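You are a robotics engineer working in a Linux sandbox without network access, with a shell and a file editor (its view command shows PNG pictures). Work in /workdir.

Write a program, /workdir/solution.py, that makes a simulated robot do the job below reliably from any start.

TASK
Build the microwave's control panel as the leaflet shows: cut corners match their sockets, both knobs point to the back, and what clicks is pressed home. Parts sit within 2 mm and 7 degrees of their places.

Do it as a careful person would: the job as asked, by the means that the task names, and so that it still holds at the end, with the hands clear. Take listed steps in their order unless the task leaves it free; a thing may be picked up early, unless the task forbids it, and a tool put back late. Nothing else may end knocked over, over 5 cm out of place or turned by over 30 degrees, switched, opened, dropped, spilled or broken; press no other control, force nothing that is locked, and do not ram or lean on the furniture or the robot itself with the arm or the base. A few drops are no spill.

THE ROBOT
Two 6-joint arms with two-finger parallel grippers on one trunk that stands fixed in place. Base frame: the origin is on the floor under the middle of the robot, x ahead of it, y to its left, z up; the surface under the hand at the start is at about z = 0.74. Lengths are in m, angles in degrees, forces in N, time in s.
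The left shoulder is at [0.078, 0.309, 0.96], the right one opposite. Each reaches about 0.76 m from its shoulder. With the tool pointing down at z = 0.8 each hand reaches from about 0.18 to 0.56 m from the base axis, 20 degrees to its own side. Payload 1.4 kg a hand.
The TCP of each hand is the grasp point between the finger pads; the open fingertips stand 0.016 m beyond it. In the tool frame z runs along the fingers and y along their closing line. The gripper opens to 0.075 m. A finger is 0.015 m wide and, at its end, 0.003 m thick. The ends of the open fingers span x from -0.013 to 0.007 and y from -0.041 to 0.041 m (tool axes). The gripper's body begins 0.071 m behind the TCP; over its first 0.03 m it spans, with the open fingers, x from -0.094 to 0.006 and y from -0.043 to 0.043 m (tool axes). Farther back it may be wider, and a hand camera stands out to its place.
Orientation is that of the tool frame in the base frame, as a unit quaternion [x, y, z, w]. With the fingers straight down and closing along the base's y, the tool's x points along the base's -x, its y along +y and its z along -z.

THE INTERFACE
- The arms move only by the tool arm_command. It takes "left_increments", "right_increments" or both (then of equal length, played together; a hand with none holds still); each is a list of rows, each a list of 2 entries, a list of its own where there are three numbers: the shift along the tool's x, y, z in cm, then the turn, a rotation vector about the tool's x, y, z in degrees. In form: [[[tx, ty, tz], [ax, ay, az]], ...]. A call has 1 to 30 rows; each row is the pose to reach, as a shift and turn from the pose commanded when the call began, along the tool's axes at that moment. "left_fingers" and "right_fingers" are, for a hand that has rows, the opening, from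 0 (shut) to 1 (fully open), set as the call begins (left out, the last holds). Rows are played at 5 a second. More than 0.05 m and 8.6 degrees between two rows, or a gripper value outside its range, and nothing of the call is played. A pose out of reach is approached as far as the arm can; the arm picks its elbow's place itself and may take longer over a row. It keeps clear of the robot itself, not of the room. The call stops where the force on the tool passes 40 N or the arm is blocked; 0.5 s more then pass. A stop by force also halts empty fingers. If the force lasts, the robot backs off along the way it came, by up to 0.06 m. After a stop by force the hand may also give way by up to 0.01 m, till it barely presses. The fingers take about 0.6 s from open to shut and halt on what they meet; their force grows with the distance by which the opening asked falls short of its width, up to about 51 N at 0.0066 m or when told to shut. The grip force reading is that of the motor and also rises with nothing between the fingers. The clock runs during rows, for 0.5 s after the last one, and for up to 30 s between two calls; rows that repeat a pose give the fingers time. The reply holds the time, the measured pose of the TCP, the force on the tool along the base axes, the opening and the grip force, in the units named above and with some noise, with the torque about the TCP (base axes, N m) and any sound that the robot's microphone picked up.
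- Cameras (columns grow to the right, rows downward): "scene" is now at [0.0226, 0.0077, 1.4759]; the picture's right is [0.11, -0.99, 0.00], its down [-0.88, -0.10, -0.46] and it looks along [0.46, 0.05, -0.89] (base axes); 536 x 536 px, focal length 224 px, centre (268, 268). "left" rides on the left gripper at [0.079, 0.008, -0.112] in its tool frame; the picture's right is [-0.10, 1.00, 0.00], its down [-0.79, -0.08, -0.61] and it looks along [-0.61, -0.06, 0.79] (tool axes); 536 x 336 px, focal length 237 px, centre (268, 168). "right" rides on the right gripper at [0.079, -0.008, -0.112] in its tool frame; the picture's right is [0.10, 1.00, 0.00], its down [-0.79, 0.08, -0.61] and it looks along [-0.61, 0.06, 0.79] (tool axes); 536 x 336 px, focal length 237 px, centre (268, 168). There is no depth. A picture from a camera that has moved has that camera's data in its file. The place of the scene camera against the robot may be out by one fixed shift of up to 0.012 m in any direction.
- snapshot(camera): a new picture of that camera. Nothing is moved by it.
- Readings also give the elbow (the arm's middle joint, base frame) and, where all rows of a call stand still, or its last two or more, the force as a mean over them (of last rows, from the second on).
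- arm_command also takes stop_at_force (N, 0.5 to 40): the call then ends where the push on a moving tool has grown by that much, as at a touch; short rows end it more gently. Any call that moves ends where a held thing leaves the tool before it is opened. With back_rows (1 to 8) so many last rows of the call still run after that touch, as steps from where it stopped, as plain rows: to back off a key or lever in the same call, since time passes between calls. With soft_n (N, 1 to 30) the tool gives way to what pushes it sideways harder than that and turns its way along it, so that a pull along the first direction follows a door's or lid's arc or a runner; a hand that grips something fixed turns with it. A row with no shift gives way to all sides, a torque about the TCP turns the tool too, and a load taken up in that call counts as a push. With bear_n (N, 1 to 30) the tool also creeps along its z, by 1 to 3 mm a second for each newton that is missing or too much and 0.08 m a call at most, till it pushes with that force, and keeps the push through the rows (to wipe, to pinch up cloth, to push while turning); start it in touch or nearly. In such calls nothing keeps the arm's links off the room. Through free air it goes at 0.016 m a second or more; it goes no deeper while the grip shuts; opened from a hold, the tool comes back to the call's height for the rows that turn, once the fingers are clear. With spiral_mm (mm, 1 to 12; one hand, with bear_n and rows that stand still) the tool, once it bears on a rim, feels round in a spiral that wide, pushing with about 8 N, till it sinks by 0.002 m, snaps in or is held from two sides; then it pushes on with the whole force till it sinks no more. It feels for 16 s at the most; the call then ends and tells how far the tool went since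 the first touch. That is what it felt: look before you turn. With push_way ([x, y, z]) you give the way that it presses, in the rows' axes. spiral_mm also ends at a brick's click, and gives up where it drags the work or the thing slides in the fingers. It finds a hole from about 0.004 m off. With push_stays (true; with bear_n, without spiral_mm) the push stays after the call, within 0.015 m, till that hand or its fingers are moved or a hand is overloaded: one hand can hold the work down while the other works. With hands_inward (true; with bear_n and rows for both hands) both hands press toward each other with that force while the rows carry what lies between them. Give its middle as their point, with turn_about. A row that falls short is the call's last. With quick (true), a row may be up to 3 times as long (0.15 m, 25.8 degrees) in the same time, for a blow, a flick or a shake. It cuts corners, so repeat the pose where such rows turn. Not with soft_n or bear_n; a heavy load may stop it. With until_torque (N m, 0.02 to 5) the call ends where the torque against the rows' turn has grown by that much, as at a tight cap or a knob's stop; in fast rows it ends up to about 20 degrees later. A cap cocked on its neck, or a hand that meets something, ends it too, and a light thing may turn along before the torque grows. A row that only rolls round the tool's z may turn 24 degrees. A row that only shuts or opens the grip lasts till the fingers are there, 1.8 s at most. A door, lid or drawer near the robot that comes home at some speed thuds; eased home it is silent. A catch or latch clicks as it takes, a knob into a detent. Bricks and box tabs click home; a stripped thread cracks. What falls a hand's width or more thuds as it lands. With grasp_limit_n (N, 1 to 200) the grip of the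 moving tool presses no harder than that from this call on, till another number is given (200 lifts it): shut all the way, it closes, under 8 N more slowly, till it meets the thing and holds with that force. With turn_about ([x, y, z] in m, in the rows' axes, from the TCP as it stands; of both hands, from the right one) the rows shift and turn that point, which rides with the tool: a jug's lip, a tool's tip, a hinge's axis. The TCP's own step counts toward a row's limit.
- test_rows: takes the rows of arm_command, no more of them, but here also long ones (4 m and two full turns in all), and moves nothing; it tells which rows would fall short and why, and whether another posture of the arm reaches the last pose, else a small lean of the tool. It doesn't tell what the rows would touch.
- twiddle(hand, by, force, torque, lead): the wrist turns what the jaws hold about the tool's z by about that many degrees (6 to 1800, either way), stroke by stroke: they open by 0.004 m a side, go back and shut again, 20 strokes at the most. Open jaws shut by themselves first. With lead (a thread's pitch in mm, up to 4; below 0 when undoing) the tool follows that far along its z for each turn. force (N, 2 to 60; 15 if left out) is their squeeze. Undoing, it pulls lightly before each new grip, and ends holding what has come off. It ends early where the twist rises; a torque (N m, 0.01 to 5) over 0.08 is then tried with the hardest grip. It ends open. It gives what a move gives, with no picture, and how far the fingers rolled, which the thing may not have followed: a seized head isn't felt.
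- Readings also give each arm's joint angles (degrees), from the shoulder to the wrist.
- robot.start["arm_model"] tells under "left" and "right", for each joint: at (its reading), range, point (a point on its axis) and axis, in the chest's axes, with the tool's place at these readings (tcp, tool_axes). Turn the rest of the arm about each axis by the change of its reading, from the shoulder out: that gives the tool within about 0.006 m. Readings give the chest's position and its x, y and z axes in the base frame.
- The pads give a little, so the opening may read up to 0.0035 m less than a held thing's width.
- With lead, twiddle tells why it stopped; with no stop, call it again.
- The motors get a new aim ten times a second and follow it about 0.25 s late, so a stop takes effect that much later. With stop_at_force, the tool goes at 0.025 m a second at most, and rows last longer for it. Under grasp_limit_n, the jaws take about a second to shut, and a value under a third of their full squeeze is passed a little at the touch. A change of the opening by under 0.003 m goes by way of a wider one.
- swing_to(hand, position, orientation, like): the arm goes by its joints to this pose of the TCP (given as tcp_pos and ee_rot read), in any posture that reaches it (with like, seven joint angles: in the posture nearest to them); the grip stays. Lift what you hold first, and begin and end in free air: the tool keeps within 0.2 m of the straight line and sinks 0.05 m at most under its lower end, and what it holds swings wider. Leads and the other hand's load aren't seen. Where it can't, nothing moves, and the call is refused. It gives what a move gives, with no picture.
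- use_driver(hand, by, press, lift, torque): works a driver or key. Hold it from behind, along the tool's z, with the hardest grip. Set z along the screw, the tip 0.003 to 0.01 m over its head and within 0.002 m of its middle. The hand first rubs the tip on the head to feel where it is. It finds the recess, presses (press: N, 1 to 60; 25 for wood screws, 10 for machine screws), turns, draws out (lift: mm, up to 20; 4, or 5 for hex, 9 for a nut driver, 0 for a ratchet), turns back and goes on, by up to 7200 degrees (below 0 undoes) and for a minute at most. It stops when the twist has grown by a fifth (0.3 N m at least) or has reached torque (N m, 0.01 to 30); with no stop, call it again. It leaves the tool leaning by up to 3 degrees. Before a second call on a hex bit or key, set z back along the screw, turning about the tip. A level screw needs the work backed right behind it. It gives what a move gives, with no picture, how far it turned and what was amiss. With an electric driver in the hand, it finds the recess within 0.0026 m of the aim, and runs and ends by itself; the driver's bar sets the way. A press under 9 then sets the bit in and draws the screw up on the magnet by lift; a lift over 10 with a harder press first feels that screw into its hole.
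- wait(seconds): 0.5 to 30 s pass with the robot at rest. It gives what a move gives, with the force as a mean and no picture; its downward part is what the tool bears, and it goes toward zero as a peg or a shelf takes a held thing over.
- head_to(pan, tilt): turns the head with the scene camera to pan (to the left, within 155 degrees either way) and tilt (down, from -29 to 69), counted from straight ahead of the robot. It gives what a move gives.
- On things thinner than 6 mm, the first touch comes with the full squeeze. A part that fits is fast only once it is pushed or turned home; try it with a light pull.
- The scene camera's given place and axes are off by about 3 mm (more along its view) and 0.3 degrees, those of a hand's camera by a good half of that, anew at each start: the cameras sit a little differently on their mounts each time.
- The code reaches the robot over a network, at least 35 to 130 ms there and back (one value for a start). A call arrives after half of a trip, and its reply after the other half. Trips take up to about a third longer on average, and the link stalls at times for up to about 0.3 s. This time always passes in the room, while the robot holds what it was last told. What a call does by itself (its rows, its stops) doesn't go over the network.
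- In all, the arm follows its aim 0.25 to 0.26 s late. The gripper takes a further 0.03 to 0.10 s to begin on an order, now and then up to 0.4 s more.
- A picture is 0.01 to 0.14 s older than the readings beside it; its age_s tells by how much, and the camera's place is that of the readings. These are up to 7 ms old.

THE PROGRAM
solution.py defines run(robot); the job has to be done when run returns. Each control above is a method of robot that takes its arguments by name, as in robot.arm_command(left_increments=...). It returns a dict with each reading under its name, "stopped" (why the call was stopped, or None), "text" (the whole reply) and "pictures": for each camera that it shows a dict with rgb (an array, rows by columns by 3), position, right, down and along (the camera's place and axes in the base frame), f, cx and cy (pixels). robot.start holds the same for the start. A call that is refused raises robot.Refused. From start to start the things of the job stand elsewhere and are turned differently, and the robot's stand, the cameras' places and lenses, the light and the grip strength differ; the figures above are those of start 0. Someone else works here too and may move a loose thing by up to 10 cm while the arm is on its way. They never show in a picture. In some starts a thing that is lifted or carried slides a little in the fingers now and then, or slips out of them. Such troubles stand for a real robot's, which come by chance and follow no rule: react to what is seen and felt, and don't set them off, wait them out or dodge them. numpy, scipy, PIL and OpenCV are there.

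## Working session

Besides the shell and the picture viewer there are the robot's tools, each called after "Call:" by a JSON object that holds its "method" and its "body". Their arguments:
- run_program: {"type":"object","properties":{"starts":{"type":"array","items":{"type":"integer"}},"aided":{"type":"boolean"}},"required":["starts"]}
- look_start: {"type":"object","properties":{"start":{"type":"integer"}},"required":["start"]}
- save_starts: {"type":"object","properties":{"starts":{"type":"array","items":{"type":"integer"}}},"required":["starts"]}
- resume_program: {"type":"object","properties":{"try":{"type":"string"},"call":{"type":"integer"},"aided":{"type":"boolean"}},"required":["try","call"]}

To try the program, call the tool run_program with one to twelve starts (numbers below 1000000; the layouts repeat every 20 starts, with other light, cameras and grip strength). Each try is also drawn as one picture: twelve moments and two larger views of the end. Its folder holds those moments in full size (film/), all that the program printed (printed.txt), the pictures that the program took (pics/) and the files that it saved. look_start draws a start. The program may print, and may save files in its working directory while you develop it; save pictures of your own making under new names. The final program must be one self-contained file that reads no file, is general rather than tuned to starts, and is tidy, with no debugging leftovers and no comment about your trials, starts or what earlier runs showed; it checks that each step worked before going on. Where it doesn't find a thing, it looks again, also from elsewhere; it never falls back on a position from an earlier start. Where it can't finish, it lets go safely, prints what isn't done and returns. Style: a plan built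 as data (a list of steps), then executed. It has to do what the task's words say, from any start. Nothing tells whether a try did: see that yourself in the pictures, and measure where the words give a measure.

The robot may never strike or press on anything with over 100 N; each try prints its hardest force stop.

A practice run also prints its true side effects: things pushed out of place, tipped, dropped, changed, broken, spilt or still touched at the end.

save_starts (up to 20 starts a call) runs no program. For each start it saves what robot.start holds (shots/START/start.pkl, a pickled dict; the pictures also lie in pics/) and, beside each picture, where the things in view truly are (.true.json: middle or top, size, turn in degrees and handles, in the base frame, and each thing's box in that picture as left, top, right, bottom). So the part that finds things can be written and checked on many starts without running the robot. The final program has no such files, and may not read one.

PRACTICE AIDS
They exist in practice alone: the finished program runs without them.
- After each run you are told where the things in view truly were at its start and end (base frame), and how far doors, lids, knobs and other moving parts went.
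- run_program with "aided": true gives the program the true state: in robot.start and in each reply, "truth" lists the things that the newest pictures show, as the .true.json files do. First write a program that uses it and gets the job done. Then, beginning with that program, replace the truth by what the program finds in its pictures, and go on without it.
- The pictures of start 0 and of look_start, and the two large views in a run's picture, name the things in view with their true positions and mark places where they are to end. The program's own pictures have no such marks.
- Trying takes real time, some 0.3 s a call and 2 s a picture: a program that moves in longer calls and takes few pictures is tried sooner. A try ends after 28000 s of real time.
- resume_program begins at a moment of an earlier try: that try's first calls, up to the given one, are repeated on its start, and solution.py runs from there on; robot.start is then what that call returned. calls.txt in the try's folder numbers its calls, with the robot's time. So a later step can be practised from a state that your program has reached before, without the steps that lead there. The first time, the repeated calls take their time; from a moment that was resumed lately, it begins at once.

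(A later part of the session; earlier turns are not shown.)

```bash
cd /workdir && cat src/a_geometry.py src/b_shapes.py src/c_parts.py
```

```text
"""Builds the microwave's control panel with two arms and their hand cameras.

Lengths are in mm and angles in degrees. The world frame is the base frame, lowered to the table top.
A pose is a 4 x 4 matrix. A part's frame has its origin under the part's middle; on the finished panel
its x runs from left to right and its y points to the back.
"""
from dataclasses import dataclass, field

import cv2
import numpy as np
from scipy.spatial.transform import Rotation

# ---------------------------------------------------------------- geometry

UP = np.array([0.0, 0.0, 1.0])


def rot(vector):
    return Rotation.from_rotvec(np.reshape(vector, (-1, 3)), degrees=True).as_matrix().reshape(np.shape(vector) + (3,))


def turn(axis, angle):
    """Rotations about the x, y or z axis (0, 1, 2); the angle may be an array."""
    angle = np.radians(angle)
    R = np.zeros(np.shape(angle) + (3, 3))
    i, j = (axis + 1) % 3, (axis + 2) % 3
    R[..., axis, axis] = 1
    R[..., i, i] = R[..., j, j] = np.cos(angle)
    R[..., j, i] = np.sin(angle)
    R[..., i, j] = -R[..., j, i]
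    return R


def frame(p=(0, 0, 0), R=None, yaw=0.0):
    R = turn(2, yaw) if R is None else R
    T = np.zeros(np.broadcast_shapes(np.shape(p)[:-1], R.shape[:-2]) + (4, 4))
    T[..., :3, :3], T[..., :3, 3], T[..., 3, 3] = R, p, 1
    return T


def inv(T):
    R = np.swapaxes(T[..., :3, :3], -1, -2)
    return frame(-(R @ T[..., :3, 3:])[..., 0], R)


def apply(T, X):
    X = np.asarray(X, float)
    return X @ np.swapaxes(T[..., :3, :3], -1, -2) + (T[..., None, :3, 3] if X.ndim > 1 else T[..., :3, 3])


def nudge(d):
    """The pose for a shift and a rotation vector."""
    d = np.asarray(d, float)
    return frame(d[..., :3], rot(d[..., 3:]))


def gap(A, B):
    """The shift and rotation vector from pose A to pose B, along A's axes."""
    D = inv(A) @ B
    vector = Rotation.from_matrix(D[..., :3, :3].reshape(-1, 3, 3)).as_rotvec(degrees=True)
    return np.concatenate([D[..., :3, 3], vector.reshape(D.shape[:-2] + (3,))], -1)


def carry_over(T):
    """The matrix that turns a small nudge of the frame T into the same motion as a nudge of its parent frame."""
    R = T[:3, :3]
    return np.block([[R, np.radians(np.cross(T[:3, 3], R.T).T)], [np.zeros((3, 3)), R]])


def raised(T, height):
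    return frame(np.multiply.outer(height, UP)) @ T


def yaw_of(T):
    return np.degrees(np.arctan2(T[..., 1, 0], T[..., 0, 0]))


def tilt_of(T):
    return np.degrees(np.arccos(np.clip(T[..., 2, 2], -1, 1)))


def level(T, z=0.0):
    return frame([T[0, 3], T[1, 3], z], yaw=yaw_of(T))


def apart(A, B):
    return np.linalg.norm(A[..., :2, 3] - B[..., :2, 3], axis=-1)


def wrap(angle, period=360.0):
    return (angle + period / 2) % period - period / 2


def unit(v):
    return v / np.maximum(np.linalg.norm(v, axis=-1, keepdims=True), 1e-9)


def pointing(heading, pitch):
    """Tool axes with the fingers down, the camera looking along the heading and the fingers lifted toward it by the pitch."""
    return turn(2, heading) @ turn(1, 180 - np.asarray(pitch, float))


# ---------------------------------------------------------------- shapes

PAINT = dict(table=(105, 122, 148), board=(35, 125, 55), cream=(205, 195, 175), steel=(140, 138, 130),
             black=(50, 50, 52), white=(215, 212, 205), red=(205, 40, 40), green=(35, 140, 50), pane=(65, 95, 65),
             orange=(205, 120, 35), brown=(115, 70, 45), wood=(160, 110, 70), blue=(45, 95, 175),
             zinc=(150, 143, 115), brass=(150, 125, 50), fascia=(185, 185, 185))
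PAINTS = list(PAINT)
RGB = np.array(list(PAINT.values()), float)


def rect(width, depth, cut=0.0, at=(0, 0)):
    x, y = width / 2, depth / 2
    corner = [(x, y - cut), (x - cut, y)] if cut else [(x, y)]
    return np.array([(-x, -y), (x, -y), *corner, (-x, y)]) + at


def span(x0, x1, y0, y1):
    return rect(abs(x1 - x0), abs(y1 - y0), at=((x0 + x1) / 2, (y0 + y1) / 2))


def disc(diameter, at=(0, 0), corners=16):
    angle = np.arange(corners) * 2 * np.pi / corners
    return diameter / 2 * np.c_[np.cos(angle), np.sin(angle)] + at


def grown(outline, by):
    after = unit(np.roll(outline, -1, 0) - outline)[:, ::-1] * [1, -1]
    before = np.roll(after, 1, 0)
    return outline + by * (before + after) / (1 + (before * after).sum(1))[:, None]


def prism(outline, z0, z1, paint, top=None, T=np.eye(4)):
    """A convex solid: its lower corners, its upper corners and its paint."""
    top = outline if top is None else top
    return apply(T, np.c_[outline, np.full(len(top), z0)]), apply(T, np.c_[top, np.full(len(top), z1)]), paint


def decal(outline, z, paint):
    return prism(outline, z - 0.2, z + 0.05, paint)


def ring(inner, outer, z0, z1, paint):
    return [prism(np.array([outer[i - 1], outer[i], inner[i], inner[i - 1]]), z0, z1, paint) for i in range(len(inner))]


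class Shape:
    """Convex solids, with their faces for casting rays and points along their edges for fitting."""

    def __init__(self, solids, step=1.5):
        normals, offsets, paints, self.first, points = [], [], [], [], []
        for low, high, paint in solids:
            n = len(low)
            sides = unit(np.cross(np.roll(low, -1, 0) - low, high - low))
            top = unit(np.cross(high, np.roll(high, -1, 0)).sum(0))
            self.first.append(len(normals))
            normals += [*sides, top, -top]
            offsets += [*(sides * low).sum(1), top @ high[0], -top @ low[0]]
            paints += [PAINTS.index(paint)] * (n + 2)
            for i in range(n if step else 0):
                j = (i + 1) % n
                for a, b, other, rounded in ((low[i], low[j], -top, 0), (high[i], high[j], top, 0), (low[j], high[j], sides[j], n > 12)):
                    count = int(np.linalg.norm(b - a) / step + 0.61)
                    points += [np.r_[a + (b - a) * (k + 0.5) / count, unit(b - a), sides[i], other, rounded] for k in range(count)]
        self.solids, self.normals, self.offsets, self.paints = solids, np.array(normals), np.array(offsets), np.array(paints)
        self.points, self.tangents, self.face_a, self.face_b, rounded = np.hsplit(np.reshape(points, (-1, 13)), [3, 6, 9, 12])
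        self.rounded = rounded[:, 0] > 0
        self.corners = np.vstack([np.vstack(solid[:2]) for solid in solids])

    def cast(self, T, rays):
        """Depth and face at which a camera's rays meet the shape, posed at T before it (inf and -1 for a miss)."""
        slope = (self.normals @ T[:3, :3].T).astype('f4') @ rays.T.astype('f4')
        slope[slope == 0] = 1e-9
        meet = (self.offsets - self.normals @ inv(T)[:3, 3]).astype('f4')[:, None] / slope
        enter = np.where(slope < 0, meet, np.float32(-1e9))
        near = np.maximum.reduceat(enter, self.first)
        far = np.minimum.reduceat(np.where(slope > 0, meet, np.float32(1e9)), self.first)
        depth = np.where((near < far) & (near > 0), near, np.inf).min(0)
        return depth, np.where(np.isfinite(depth), (enter == depth).argmax(0), -1)


# ---------------------------------------------------------------- the parts, the board and the hand


@dataclass
class Grip:
    """Where the fingers take a part: along its x, at which heading, how wide, with their tips how high, and how much wider they may open."""
    x: float
    heading: float
    width: float
    tip: float
    room: float = 20.0


@dataclass(eq=False)
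class Kind:
    """A sort of part; it looks the same when turned by its period."""
    name: str
    colour: str
    shape: Shape
    period: float
    grips: list

    def __post_init__(self):
        self.size = np.ptp(self.shape.corners, axis=0)
        self.round = any(grip.heading % 90 for grip in self.grips)


def box_grips(width, depth, tip):
    return [Grip(0, heading, width if heading % 180 else depth, tip) for heading in (-90, 0, 90, 180)]


def round_grips(diameter, tip):
    return [Grip(0, heading, diameter, tip) for heading in range(-150, 181, 30)]


def shafted(outline, paint):
    return Shape([prism(outline, 0, 15.9, paint), prism(disc(11.3), 15.9, 17.7, 'brass'), prism(disc(5.6), 15.9, 34, 'steel')])


def capped(base, shoulder, cap, height, paint, marks=()):
    return Shape([prism(base, 0, shoulder, paint), prism(cap, shoulder, height - 1.5, paint),
                  prism(cap, height - 1.5, height, paint, grown(cap, -1.5)), *marks])


def knob(diameter):
    pointer = span(-1, 1, 0.15 * diameter, 0.46 * diameter)
    return Shape([prism(disc(diameter, corners=32), 0, 17, 'white'), decal(pointer, 17, 'black')])


def fascia():
    def block(x0, x1, y0, y1, z0=13.2):
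        return prism(span(x0, x1, y0, y1), z0, 16, 'fascia')

    solids, x = [block(-160, 160, -29.1, -27, 0), block(-160, 160, 27, 29.1, 0)], -160
    for at, width, depth in ((-114, 43.6, 19.7), (-44, 8, 8), (14, 8, 8), (74, 14.8, 20.7), (98, 14.8, 20.7), (126, 19.7, 27.8)):
        left, right = at - width / 2, at + width / 2
        solids += [block(x, left, -27, 27), block(left, right, depth / 2, 27), block(left, right, -27, -depth / 2)]
        x = right
    return Shape(solids + [block(x, 160, -27, 27)], 2.5)


def fuse():
    lying = frame([0, 0, 3], turn(0, 90))
    return Shape([prism(disc(6), -10, 10, 'white', T=lying), prism(disc(6.2), 10, 16, 'steel', T=lying),
                  prism(disc(6.2), -16, -10, 'steel', T=lying)], 1.0)


def board():
    solids = [prism(rect(329.1, 67.3), -BOARD_TOP, -1.4, 'black'), prism(rect(319.2, 57.5), -1.4, 0, 'board')]
    for x, outline in ((-114, rect(50, 28, 7)), (-74, rect(16, 22, 5)), (-44, rect(30, 34, 8)), (14, rect(42, 42, 10)),
                       (50, disc(16)), (74, rect(12, 20)), (98, rect(12, 20)), (126, rect(24, 34))):
        solids += ring(grown(outline, 0.67) + (x, 0), grown(outline, 2.6) + (x, 0), 0, RIM, 'cream')
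    for x in (-151, 151):
        solids += [prism(disc(11.1, (x, 0)), 0, 7.5, 'cream'), prism(disc(6, (x, 0)), 7.5, 18, 'cream')]
    return Shape(solids, 2.5)


def fingers(opening, step=0.0):
    solids = []
    for side in (-1, 1):
        tip, middle, root = (span(x0, x1, side * (opening / 2 + y0), side * (opening / 2 + y1))
                             for x0, x1, y0, y1 in ((-7, 4.6, 0.4, 3.3), (-25.6, 6.9, -0.4, 6.9), (-73, 7.3, 6.2, 22.3)))
        solids += [prism(middle, -14, 16, 'black', tip), prism(root, -52, -14, 'black', middle)]
    return Shape(solids, step)


def palm(opening):
    half = opening / 2
    return Shape([prism(span(-100, 9, -max(48, half + 24), max(48, half + 24)), -110, -60, 'black')]
                 + [prism(span(-80, 8, side * (half + 4), side * (half + 24)), -60, -52, 'black') for side in (-1, 1)], 0)


BOARD_TOP, RIM, GROOVE = 16.6, 4.75, 12.0
BOARD = board()
CLIPS = Shape([prism(span(-22.5, -13.5, side * 9, side * 15), 0, 12.5, 'steel') for side in (-1, 1)], 0)
BOLT_TABS = Shape([prism(rect(376, 26), -BOARD_TOP, -8, 'black')], 0)
STRIPES = [decal(rect(11, 1.5, at=(0, y)), 31, 'white') for y in (-4, 0, 4)]

FUSE = Kind('fuse', 'white', fuse(), 180, [Grip(0, heading, 32, 0.8) for heading in (0, 180)])
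BLOCK = Kind('grooved block', 'warm', Shape([prism(rect(40, 16), 0, 14, 'wood')]), 180, [])
BUZZER = Kind('buzzer', 'dark', Shape([prism(disc(16, corners=24), 0, 13, 'black'), decal(disc(3, corners=8), 13, 'steel')], 1.0),
              30, round_grips(16, 6.5))
RELAY = Kind('relay', 'warm', Shape([prism(rect(16, 22, 5.1), 0, 16.4, 'orange')], 1.0), 360, box_grips(16, 22, 7.5))
DISPLAY = Kind('display module', 'blue', Shape([prism(rect(50, 28, 7), 0, 16.4, 'blue'), decal(rect(38, 16), 16.4, 'black')]),
               360, box_grips(50, 28, 7.5))
TIMER = Kind('timer', 'zinc', shafted(rect(42, 42, 10), 'zinc'), 360, box_grips(42, 42, 7.5))
SELECTOR = Kind('selector', 'warm', shafted(rect(30, 34, 8), 'brown'), 360, box_grips(30, 34, 7.5))
SWITCH = Kind('microswitch', 'dark', Shape([prism(rect(12, 20), 0, 13.4, 'black'), prism(rect(4, 6), 13.4, 16, 'white')], 1.0),
              180, box_grips(12, 20, 6.5))
PLUNGER = Kind('door plunger', 'dark', capped(rect(24, 34), 18, rect(18.7, 26.7), 31, 'black', STRIPES), 180, box_grips(24, 34, 8))
START_KEY = Kind('start keycap', 'green', capped(rect(17, 25), 8.7, rect(13.7, 19.8), 22, 'green'), 180, box_grips(13.7, 19.8, 12))
STOP_KEY = Kind('stop keycap', 'red', capped(rect(17, 25), 8.7, rect(13.7, 19.8), 22, 'red'), 180, box_grips(13.7, 19.8, 12))
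FASCIA = Kind('fascia', 'white', fascia(), 360, [Grip(x, heading, 58, 5) for x in (-30, 0, 30) for heading in (0, 180)]
              + [Grip(x, heading, width, 9.5, 11) for x, width in ((98.8, 34.8), (-147.9, 24.2), (147.9, 24.2)) for heading in (-90, 90)])
BEZEL = Kind('bezel', 'dark', Shape(ring(rect(42.8, 18.3), rect(52, 28), 3.1, 11, 'black') + [prism(rect(42.8, 18.3), 0, 3.4, 'pane')]),
             180, box_grips(52, 28, 4.8))
SMALL_KNOB = Kind('small knob', 'white', knob(28), 360, round_grips(28, 5))
LARGE_KNOB = Kind('large knob', 'white', knob(38), 360, round_grips(38, 5))
KINDS = (FUSE, BLOCK, BUZZER, RELAY, DISPLAY, TIMER, SELECTOR, SWITCH, PLUNGER, START_KEY, STOP_KEY, FASCIA, BEZEL, SMALL_KNOB, LARGE_KNOB)


@dataclass(eq=False)
class Thing:
    """A part in the world, with how well and from how far it was last seen."""
    kind: Kind
    pose: np.ndarray
    score: float = 1.0
    distance: float = 0.0
    fitted: bool = False
```

```bash
cd /workdir && cat src/d_kinematics.py src/e_fitting.py src/f_arm.py
```

```text
# ---------------------------------------------------------------- kinematics

SHOULDER_OUT, UPPER_ARM, FOREARM, FOREARM_BEND, WRIST_LINK = 20.0, 264.0, 252.2, 13.76, 74.0
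WRIST_TO_TCP = np.array([44.0, 0.0, 166.3])
JOINT_LOW = np.array([-140.0, -85.0, 27.0, -86.0, -86.0, -116.0])
JOINT_HIGH = np.array([140.0, 116.0, 172.0, 86.0, 86.0, 116.0])


def forward(q):
    """The tool pose, from the point where the arm's first axis passes the shoulder's height."""
    q = np.asarray(q, float)
    upper, fore, wrist = q[..., 1], q[..., 1] + q[..., 2] - FOREARM_BEND, q[..., 1:4].sum(-1)
    p = UPPER_ARM * turn(1, upper)[..., 2] + FOREARM * turn(1, fore)[..., 2] + WRIST_LINK * turn(1, wrist)[..., 2]
    R = turn(1, wrist) @ turn(0, q[..., 4]) @ turn(2, q[..., 5])
    return frame(yaw=q[..., 0]) @ frame(p + [SHOULDER_OUT, 0, 0] + R @ WRIST_TO_TCP, R)


def inverse(T):
    """The joint angles for tool poses; the elbow's is below its limit where the arm is too short."""
    centre = T[..., :3, 3] - T[..., :3, :3] @ WRIST_TO_TCP
    azimuth = np.degrees(np.arctan2(centre[..., 1], centre[..., 0]))
    R = turn(2, -azimuth) @ T[..., :3, :3]
    wrist = np.arctan2(R[..., 0, 2], R[..., 2, 2]) % (2 * np.pi)
    out = np.hypot(centre[..., 0], centre[..., 1]) - SHOULDER_OUT - WRIST_LINK * np.sin(wrist)
    up = centre[..., 2] - WRIST_LINK * np.cos(wrist)
    cosine = (out ** 2 + up ** 2 - UPPER_ARM ** 2 - FOREARM ** 2) / (2 * UPPER_ARM * FOREARM)
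    bend = np.arccos(np.clip(cosine, -1, 1))
    upper = np.arctan2(out, up) - np.arctan2(FOREARM * np.sin(bend), UPPER_ARM + FOREARM * np.cos(bend))
    elbow = bend + np.radians(FOREARM_BEND)
    side, roll = -np.arcsin(np.clip(R[..., 1, 2], -1, 1)), np.arctan2(R[..., 1, 0], R[..., 1, 1])
    return np.degrees(np.stack([np.radians(azimuth), upper, elbow, wrist - upper - elbow, side, roll], -1))


def jacobian(q):
    """Shift and turn of the tool along the base's axes for a degree of each joint."""
    T = forward(q)
    local = gap(T, forward(q + 0.01 * np.eye(6))) * 100
    return np.vstack([T[:3, :3] @ local[:, :3].T, T[:3, :3] @ local[:, 3:].T])


# ---------------------------------------------------------------- fitting shapes to pictures


def sample(image, uv):
    uv = uv.astype('f4')
    return cv2.remap(image, uv[..., 0], uv[..., 1], cv2.INTER_LINEAR, borderMode=cv2.BORDER_REPLICATE)


def tone(rgb):
    """Brightness, warmth and greenness, all as logarithms."""
    r, g, b = np.moveaxis(np.log(rgb + 8.0), -1, 0)
    return np.stack([(r + g + b) / 3, r - b, g - (r + b) / 2], -1).astype('f4')


def knowledge(*sigmas):
    return np.diag(np.array(sigmas, float) ** -2)


class View:
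    """A picture with the world pose of its camera and the shapes (in the camera's frame) that always block it."""

    def __init__(self, picture, pose, blockers=()):
        self.rgb = np.asarray(picture['rgb'])[:, :, :3].astype('f4')
        self.focus, self.centre = picture['f'], np.array([picture['cx'], picture['cy']]) - 0.5
        self.size = np.array(self.rgb.shape[1::-1])
        self.tone = tone(self.rgb)
        self.pose, self.blockers = pose, list(blockers)

    def project(self, P):
        return P[..., :2] / np.maximum(P[..., 2:], 1.0) * self.focus + self.centre

    def pixel(self, X):
        return self.project(apply(inv(self.pose), X))

    def rays(self, uv):
        return np.concatenate([(uv - self.centre) / self.focus, np.ones_like(uv[..., :1])], -1)

    def ground(self, uv, height):
        """Where the rays through these pixels come down to that height."""
        rays = self.rays(np.asarray(uv, float)) @ self.pose[:3, :3].T
        return self.pose[:3, 3] + rays * (height - self.pose[2, 3]) / np.minimum(rays[..., 2:], -1e-3)

    def inside(self, uv, margin=3):
        return ((uv > margin) & (uv < self.size - 1 - margin)).all(-1)

    def cover(self, shapes, margin=0):
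        """The pixels of shapes that are posed in the camera's frame."""
        mask = np.zeros(self.rgb.shape[:2], 'u1')
        for shape, T in shapes:
            for low, high, _ in shape.solids:
                P = apply(T, np.vstack([low, high]))
                if P[:, 2].max() > 10:
                    uv = self.project(np.c_[P[:, :2], np.maximum(P[:, 2], 10)])
                    cv2.fillConvexPoly(mask, cv2.convexHull(np.round(uv * 8).astype('i4')), 1, shift=3)
        return cv2.dilate(mask, np.ones((2 * margin + 1,) * 2, 'u1')) > 0


class Edges:
    """The edge points that a view shows of a shape at T before the camera, and how they move with a nudge of T."""

    def __init__(self, view, shape, T, blockers=(), margin=3):
        eye = inv(T)[:3, 3] - shape.points
        a, b = (eye * shape.face_a).sum(1) > 0, (eye * shape.face_b).sum(1) > 0
        P = apply(T, shape.points)
        uv = view.project(P)
        normal = unit(view.project(P + shape.tangents @ T[:3, :3].T) - uv)[:, ::-1] * [1, -1]
        index = np.flatnonzero(np.where(shape.rounded, a != b, a | b) & (P[:, 2] > 20) & view.inside(uv, margin))
        index = index[shape.cast(T, view.rays(uv[index]))[0] > P[index, 2] - 0.4]
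        for other, pose in blockers:
            near = view.project(apply(pose, other.corners))
            suspect = index[((uv[index] > near.min(0) - 3) & (uv[index] < near.max(0) + 3)).all(1)]
            for side in (-2, 2) if len(suspect) else ():
                depth = other.cast(pose, view.rays(uv[suspect] + side * normal[suspect]))[0]
                index = np.setdiff1d(index, suspect[depth < P[suspect, 2] - 1])
        faces = np.array([shape.cast(T, view.rays(uv[index] + side * normal[index]))[1] for side in (-0.8, 0.8)])
        paints = np.where(faces < 0, 0, shape.paints[faces])
        creased = (paints[0] > 0) & ((shape.normals[faces[0]] * shape.normals[faces[1]]).sum(1) < 0.8)
        keep = (paints[0] != paints[1]) | creased
        self.index, self.paints = index[keep], paints[:, keep]
        self.P, self.uv, self.normal = P[self.index], uv[self.index], normal[self.index]
        self.painted = self.paints[0] != self.paints[1]
        slope = np.c_[self.normal, -(self.normal * self.P[:, :2]).sum(1) / self.P[:, 2]] * view.focus / self.P[:, 2:] @ T[:3, :3]
        self.J = np.c_[slope, np.radians(np.cross(shape.points[self.index], slope))]

    def steps(self, view, reach, by_paint):
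        """For each point, the four strongest colour steps across the edge: their distances in pixels and their weights."""
        along = np.arange(-reach - 1, reach + 1.01, 0.5)
        line = self.uv[:, None] + along[:, None] * self.normal[:, None]
        sideways = (self.normal[:, ::-1] * [1, -1])[:, None]
        profile = sum(sample(view.rgb, line + k * sideways) for k in (-1, 0, 1)) / 3
        change = profile[:, 3:] + profile[:, 2:-1] - profile[:, 1:-2] - profile[:, :-3]
        if by_paint:
            strength = np.maximum((change * unit(RGB[self.paints[1]] - RGB[self.paints[0]])[:, None]).sum(2), 0)
        else:
            strength = np.linalg.norm(change, axis=2)
        before, peak, after = strength[:, :-2], strength[:, 1:-1], strength[:, 2:]
        at = along[2:-3] + 0.25 + 0.25 * (before - after) / np.minimum(before + after - 2 * peak, -1e-6)
        peak = np.where((peak > before) & (peak >= after), peak, 0)
        best = np.argsort(-peak, 1)[:, :4]
        weight = np.minimum(np.take_along_axis(peak, best, 1) / 40, 1) ** 2 * np.where(self.painted, 1, 0.5)[:, None]
        return np.take_along_axis(at, best, 1).clip(-reach - 1, reach + 1), weight


@dataclass
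class Fit:
    pose: np.ndarray
    information: np.ndarray
    support: float
    count: int


def fit_edges(view, shape, T, prior, blockers=(), reaches=(4, 2.5), expected=None, by_paint=False, bias=np.zeros((6, 6))):
    """Moves the shape, posed at T before the camera, onto the picture's edges, held to the expected pose by the prior."""
    expected = T if expected is None else expected
    for reach in reaches:
        edges = Edges(view, shape, T, view.blockers + list(blockers))
        if len(edges.uv) < 8:
            return Fit(T, np.zeros((6, 6)), 0.0, 0)
        at, weight = edges.steps(view, reach, by_paint)
        pull, move = prior @ gap(T, expected), np.zeros(6)
        for sigma in np.geomspace(reach / 2, 0.7, 6):
            share = weight * np.exp(-0.5 * ((at - (edges.J @ move)[:, None]) / sigma) ** 2)
            share /= share.sum(1, keepdims=True) + 0.15
            information = edges.J.T @ (edges.J * share.sum(1, keepdims=True)) / (2 * sigma ** 2)
            soften = np.linalg.inv(np.eye(6) + information @ bias)
            information = soften @ information
            move = np.linalg.solve(information + prior, soften @ edges.J.T @ (share * at).sum(1) / (2 * sigma ** 2) + pull)
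        T = T @ nudge(move)
    counted = edges.painted if edges.painted.any() else slice(None)
    return Fit(T, information, share.sum(1)[counted].mean(), len(edges.uv))


def search_edges(view, shape, T, spread, rng, blockers=()):
    """A cross-entropy search for the pose, within that covariance of T, at which the paints change where they should."""
    edges = Edges(view, shape, T, view.blockers + list(blockers))
    chosen = rng.permutation(np.flatnonzero(edges.painted))[:300]
    if len(chosen) < 20:
        return T
    scale = np.array([0.6, 1.2, 1.2], 'f4')
    points, normal = shape.points[edges.index[chosen]], edges.normal[chosen]
    way = unit((tone(RGB)[edges.paints[1, chosen]] - tone(RGB)[edges.paints[0, chosen]]) * scale) * scale
    mean, prior = np.zeros(6), np.linalg.inv(spread)
    for blur in (5, 4, 3, 2.5, 2, 1.5, 1, 1):
        soft = cv2.GaussianBlur(view.tone, (0, 0), blur * 0.7)
        moves = rng.multivariate_normal(mean, spread, 800)
        uv = view.project(apply(T @ nudge(moves), points))
        step = ((sample(soft, uv + blur * normal) - sample(soft, uv - blur * normal)) * way).sum(2)
        best = moves[np.argsort(0.004 * (moves @ prior * moves).sum(1) - np.tanh(step / 0.35).mean(1))[:40]]
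        mean, spread = best.mean(0), np.cov(best.T) * 1.4 + 1e-6 * np.eye(6)
    return T @ nudge(mean)


# ---------------------------------------------------------------- the arms

TABLE_HEIGHT = 740.0
FULL_OPENING = 75.0
STIFFNESS = np.array([80.0, 80, 80, 10, 10, 10])
FRICTION = np.array([0.27, 0.9, 0.65, 0.4, 0.35, 0.36])
BACKLASH = np.array([0.13, 0.05, 0.0, 0.0, 0.08, 0.05])
JOINT_GRAIN = np.array([0.03, 0.06, 0.1, 0.12, 0.1, 0.25])
# An arm's errors: joint offsets, shift and tilt of its root, nudge of its camera, backlash.
ERROR_SIGMAS = np.r_[[3.0] * 6, 5, 5, 10, 0.2, 0.2, 0.3, 0.3, 0.8, 0.15, 0.15, 0.15, [0.05] * 6]


class Trouble(Exception):
    """Something went other than planned; the step is taken up again from what can be seen."""


class Arm:
    """Moves one soft arm to world poses, allowing for its calibration errors and for the friction in its joints."""

    def __init__(self, robot, side):
        self.robot, self.side = robot, side
        start = robot.start
        first, second = 1000 * (start['chest position'] + np.array(start['arm_model'][side]['point'][:2]) @ start['chest axes'])
        self.root = frame([first[0], first[1], second[2]])
        self.outward = np.sign(first[1])
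        self.errors = np.zeros(len(ERROR_SIGMAS))
        self.friction, self.sag, self.way = FRICTION.copy(), np.zeros(6), np.zeros(6)
        self.sightings, self.held, self.in_hand, self.hand_doubt = [], None, None, None
        self.read(start)
        self.aim = self.q.copy()
        picture = start['pictures'][side]
        axes = Rotation.from_matrix(np.c_[picture['right'], picture['down'], picture['along']]).as_matrix()
        self.given_mount = inv(self.root @ forward(self.q)) @ frame(1000 * np.array(picture['position']), axes)

    def read(self, reply):
        tool = frame(1000 * np.array(reply[f'{self.side}_tcp_pos']), Rotation.from_quat(reply[f'{self.side}_ee_rot']).as_matrix())
        self.q = inverse(inv(self.root) @ tool)
        self.opening = 1000 * reply[f'{self.side}_opening']
        self.reply = reply

    def footing(self, errors):
        tilt = np.concatenate([errors[..., 6:11], np.zeros_like(errors[..., :1])], -1)
        return raised(self.root, -TABLE_HEIGHT) @ nudge(tilt)

    @staticmethod
    def true_joints(q, aim, errors):
        return q + errors[..., :6] - (BACKLASH + errors[..., 17:]) * np.tanh((aim - q) / 0.15)

    def camera_for(self, q, aim, errors):
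        return self.footing(errors) @ forward(self.true_joints(q, aim, errors)) @ self.given_mount @ nudge(errors[..., 11:17])

    @property
    def joints(self):
        return self.true_joints(self.q, self.aim, self.errors)

    @property
    def mount(self):
        return self.given_mount @ nudge(self.errors[11:17])

    @property
    def pose(self):
        return self.pose_at(self.joints)

    def pose_at(self, joints):
        return self.footing(self.errors) @ forward(joints)

    def joints_at(self, T):
        return inverse(inv(self.footing(self.errors)) @ T)

    def leeway(self, T):
        """How far the joints stay from their limits at these poses."""
        joints = self.joints_at(T)
        read = joints - self.errors[:6]
        return np.minimum(np.minimum(read, joints) - JOINT_LOW, JOINT_HIGH - read).min(-1)

    def play(self, aims, opening=None, **options):
        """Sends joint aims as rows and returns what the robot said of them."""
        said = ''
        if opening is not None:
            options[f'{self.side}_fingers'] = float(np.clip(opening / FULL_OPENING, 0, 1))
        for rows in np.array_split(np.asarray(aims), -(-len(aims) // 30)):
            reply = self.robot.arm_command(**{f'{self.side}_increments': as_rows(gap(forward(self.aim), forward(rows)))}, **options)
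            self.read(reply)
            self.aim = rows[-1]
            said += reply['text']
            trace_call(self, reply)  #D
            if reply['stopped'] or 'out of reach' in reply['text']:
                self.aim, self.way = self.q.copy(), np.zeros(6)
                raise Trouble(f"the {self.side} arm was stopped: {reply['stopped'] or 'out of reach'}")
        return said

    def aims_along(self, path):
        """The aims for true joint angles: each joint is aimed past its goal by what friction holds back. Also tells which joints move."""
        before = self.joints
        aims, aim, turned_at = [], self.aim, before
        for joints in path:
            moving = np.abs(joints - turned_at) > JOINT_GRAIN
            self.way = np.where(moving, np.sign(joints - turned_at), self.way)
            turned_at = np.where(moving, joints, turned_at)
            aim = np.where(turned_at != before, joints - self.errors[:6] + self.sag + self.way * self.friction, aim)
            aims.append(aim)
        return np.array(aims), turned_at != before

    def follow(self, path, opening=None, pace=1.0, learn=True):
        """Goes along true joint angles, easing in and out, and learns from where the joints come to rest."""
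        path = np.vstack([self.joints, path])
        poses = forward(path)
        steps = gap(poses[:-1], poses[1:])
        effort = np.max([np.linalg.norm(steps[:, :3], axis=1) / 36, np.linalg.norm(steps[:, 3:], axis=1) / 5.5,
                         np.abs(np.diff(path, axis=0)).max(1) / 9], axis=0) / pace
        marks = np.r_[0, np.cumsum(effort + 1e-9)]
        count = 1
        while (strides := np.minimum(1, np.minimum(0.4 * np.arange(1, count + 1), 0.06 * 2.5 ** np.arange(count)[::-1]))).sum() < marks[-1]:
            count += 1
        aims, moved = self.aims_along(between(path, marks, np.cumsum(strides) / strides.sum() * marks[-1]))
        before = (self.q, self.aim, self.sag, self.friction, path[0])  #D
        self.play(aims, opening)
        trace_move(self, before, aims, path, moved, learn)  #D
        if learn:
            miss = np.where(moved, path[-1] - self.joints, 0).clip(-0.6, 0.6)
            self.friction = (self.friction + 0.06 * self.way * miss).clip(0.4 * FRICTION, 2 * FRICTION)
            self.sag = (self.sag + 0.3 * miss).clip(-3, 3)

    def work(self, strokes, at):
        """Goes through strokes of (rows, tool pose, force), pushing with that world force at the tool's point `at`.

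        The joints are springs, so aiming them off by the torque that the force needs gives the force without tilting the hand.
        """
        keys = [np.r_[self.joints, np.zeros(6)]]
        for _, T, force in strokes:
            joints = self.joints_at(T)
            J = jacobian(joints)
            torque = J[:3].T @ force + np.radians(J[3:].T @ np.cross(T[:3, :3] @ at, force))
            keys.append(np.r_[joints, np.degrees(np.degrees(torque) / 1000 / STIFFNESS)])
        marks = np.cumsum([0] + [rows for rows, _, _ in strokes])
        path, loads = np.hsplit(between(np.array(keys), marks, np.arange(1, marks[-1] + 1)), 2)
        return self.play(self.aims_along(path)[0] + loads)

    def glide(self, T, opening=None, pace=0.6, learn=True):
        """Goes straight to a pose."""
        if self.leeway(T) < -4:
            raise Trouble(f'the {self.side} arm does not reach there')
        way = gap(self.pose, T)
        count = int(np.linalg.norm(way) / 10) + 1
        path = self.joints_at(self.pose @ nudge(np.outer(np.arange(1, count + 1) / count, way)))
        return self.follow(path, opening, pace, learn)

    def settle(self, T, sideways, upward):
        for _ in range(5):
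            miss = self.pose[:3, 3] - T[:3, 3]
            note('  settle', miss)  #D
            if np.hypot(*miss[:2]) < sideways and abs(miss[2]) < upward:
                break
            self.glide(T, pace=0.2)

    def grip(self, opening, **options):
        return self.play([self.aim] * 4, opening, **options)

    def allows(self, path):
        """Whether the robot would go along these joint angles without meeting itself."""
        steps = gap(forward(self.aim), forward(path - self.errors[:6]))
        try:
            text = self.robot.test_rows(**{f'{self.side}_increments': as_rows(steps)})['text']
        except self.robot.Refused:
            return False
        DBG['calls'] += 1  #D
        if 'short' in text: note('  test', text)  #D
        return 'short' not in text

    def rest(self):
        """Takes the place where the tool is as its aim, so that it pushes on nothing."""
        tool = self.root @ forward(self.q)
        self.aim, self.way = self.q.copy(), np.zeros(6)
        try:
            self.read(self.robot.swing_to(hand=self.side, position=(tool[:3, 3] / 1000).tolist(), like=list(self.reply[f'{self.side}_joint angles']),
                                          orientation=Rotation.from_matrix(tool[:3, :3]).as_quat().tolist()))
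            DBG['calls'] += 1  #D
        except self.robot.Refused as refusal:
            note('  no swing', str(refusal))  #D
            pass


def between(points, marks, times):
    return np.stack([np.interp(times, marks, column) for column in points.T], -1)


def as_rows(steps):
    return [[(step[:3] / 10).tolist(), step[3:].tolist()] for step in steps]


def calibrate(arms, board, board_sigmas, rounds):
    """Fits both arms' errors and the board's place to the sightings of the board. Returns the place and the covariance."""
    count = len(ERROR_SIGMAS)
    x = np.concatenate([arm.errors for arm in arms] + [np.zeros(3)])
    prior = knowledge(*ERROR_SIGMAS, *ERROR_SIGMAS, *board_sigmas)
    for _ in range(rounds):
        normal, slope = prior.copy(), -prior @ x
        for i, arm in enumerate(arms):
            if not arm.sightings:
                continue
            q, aim, camera, whitener = (np.array(column) for column in zip(*arm.sightings))
            columns = np.r_[i * count + np.arange(count), 2 * count + np.arange(3)]
            trials = (x[columns] + np.vstack([np.zeros(len(columns)), 1e-3 * np.eye(len(columns))]))[:, None]
            place = board @ frame(trials[..., -3:] * [1, 1, 0], yaw=trials[..., -1])
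            miss = (whitener @ gap(place @ camera, arm.camera_for(q, aim, trials[..., :count]))[..., None])[..., 0]
            size = np.linalg.norm(miss[0], axis=1, keepdims=True)
            miss /= np.sqrt(1 + (size / max(4, 2 * np.median(size))) ** 2)
            J = (miss[1:] - miss[0]).reshape(len(columns), -1) / 1e-3
            normal[np.ix_(columns, columns)] += J @ J.T
            slope[columns] -= J @ miss[0].ravel()
        x = x + np.linalg.solve(normal, slope)
    for i, arm in enumerate(arms):
        arm.errors = x[i * count:(i + 1) * count]
    return board @ frame([x[-3], x[-2], 0], yaw=x[-1]), np.linalg.inv(normal)
```

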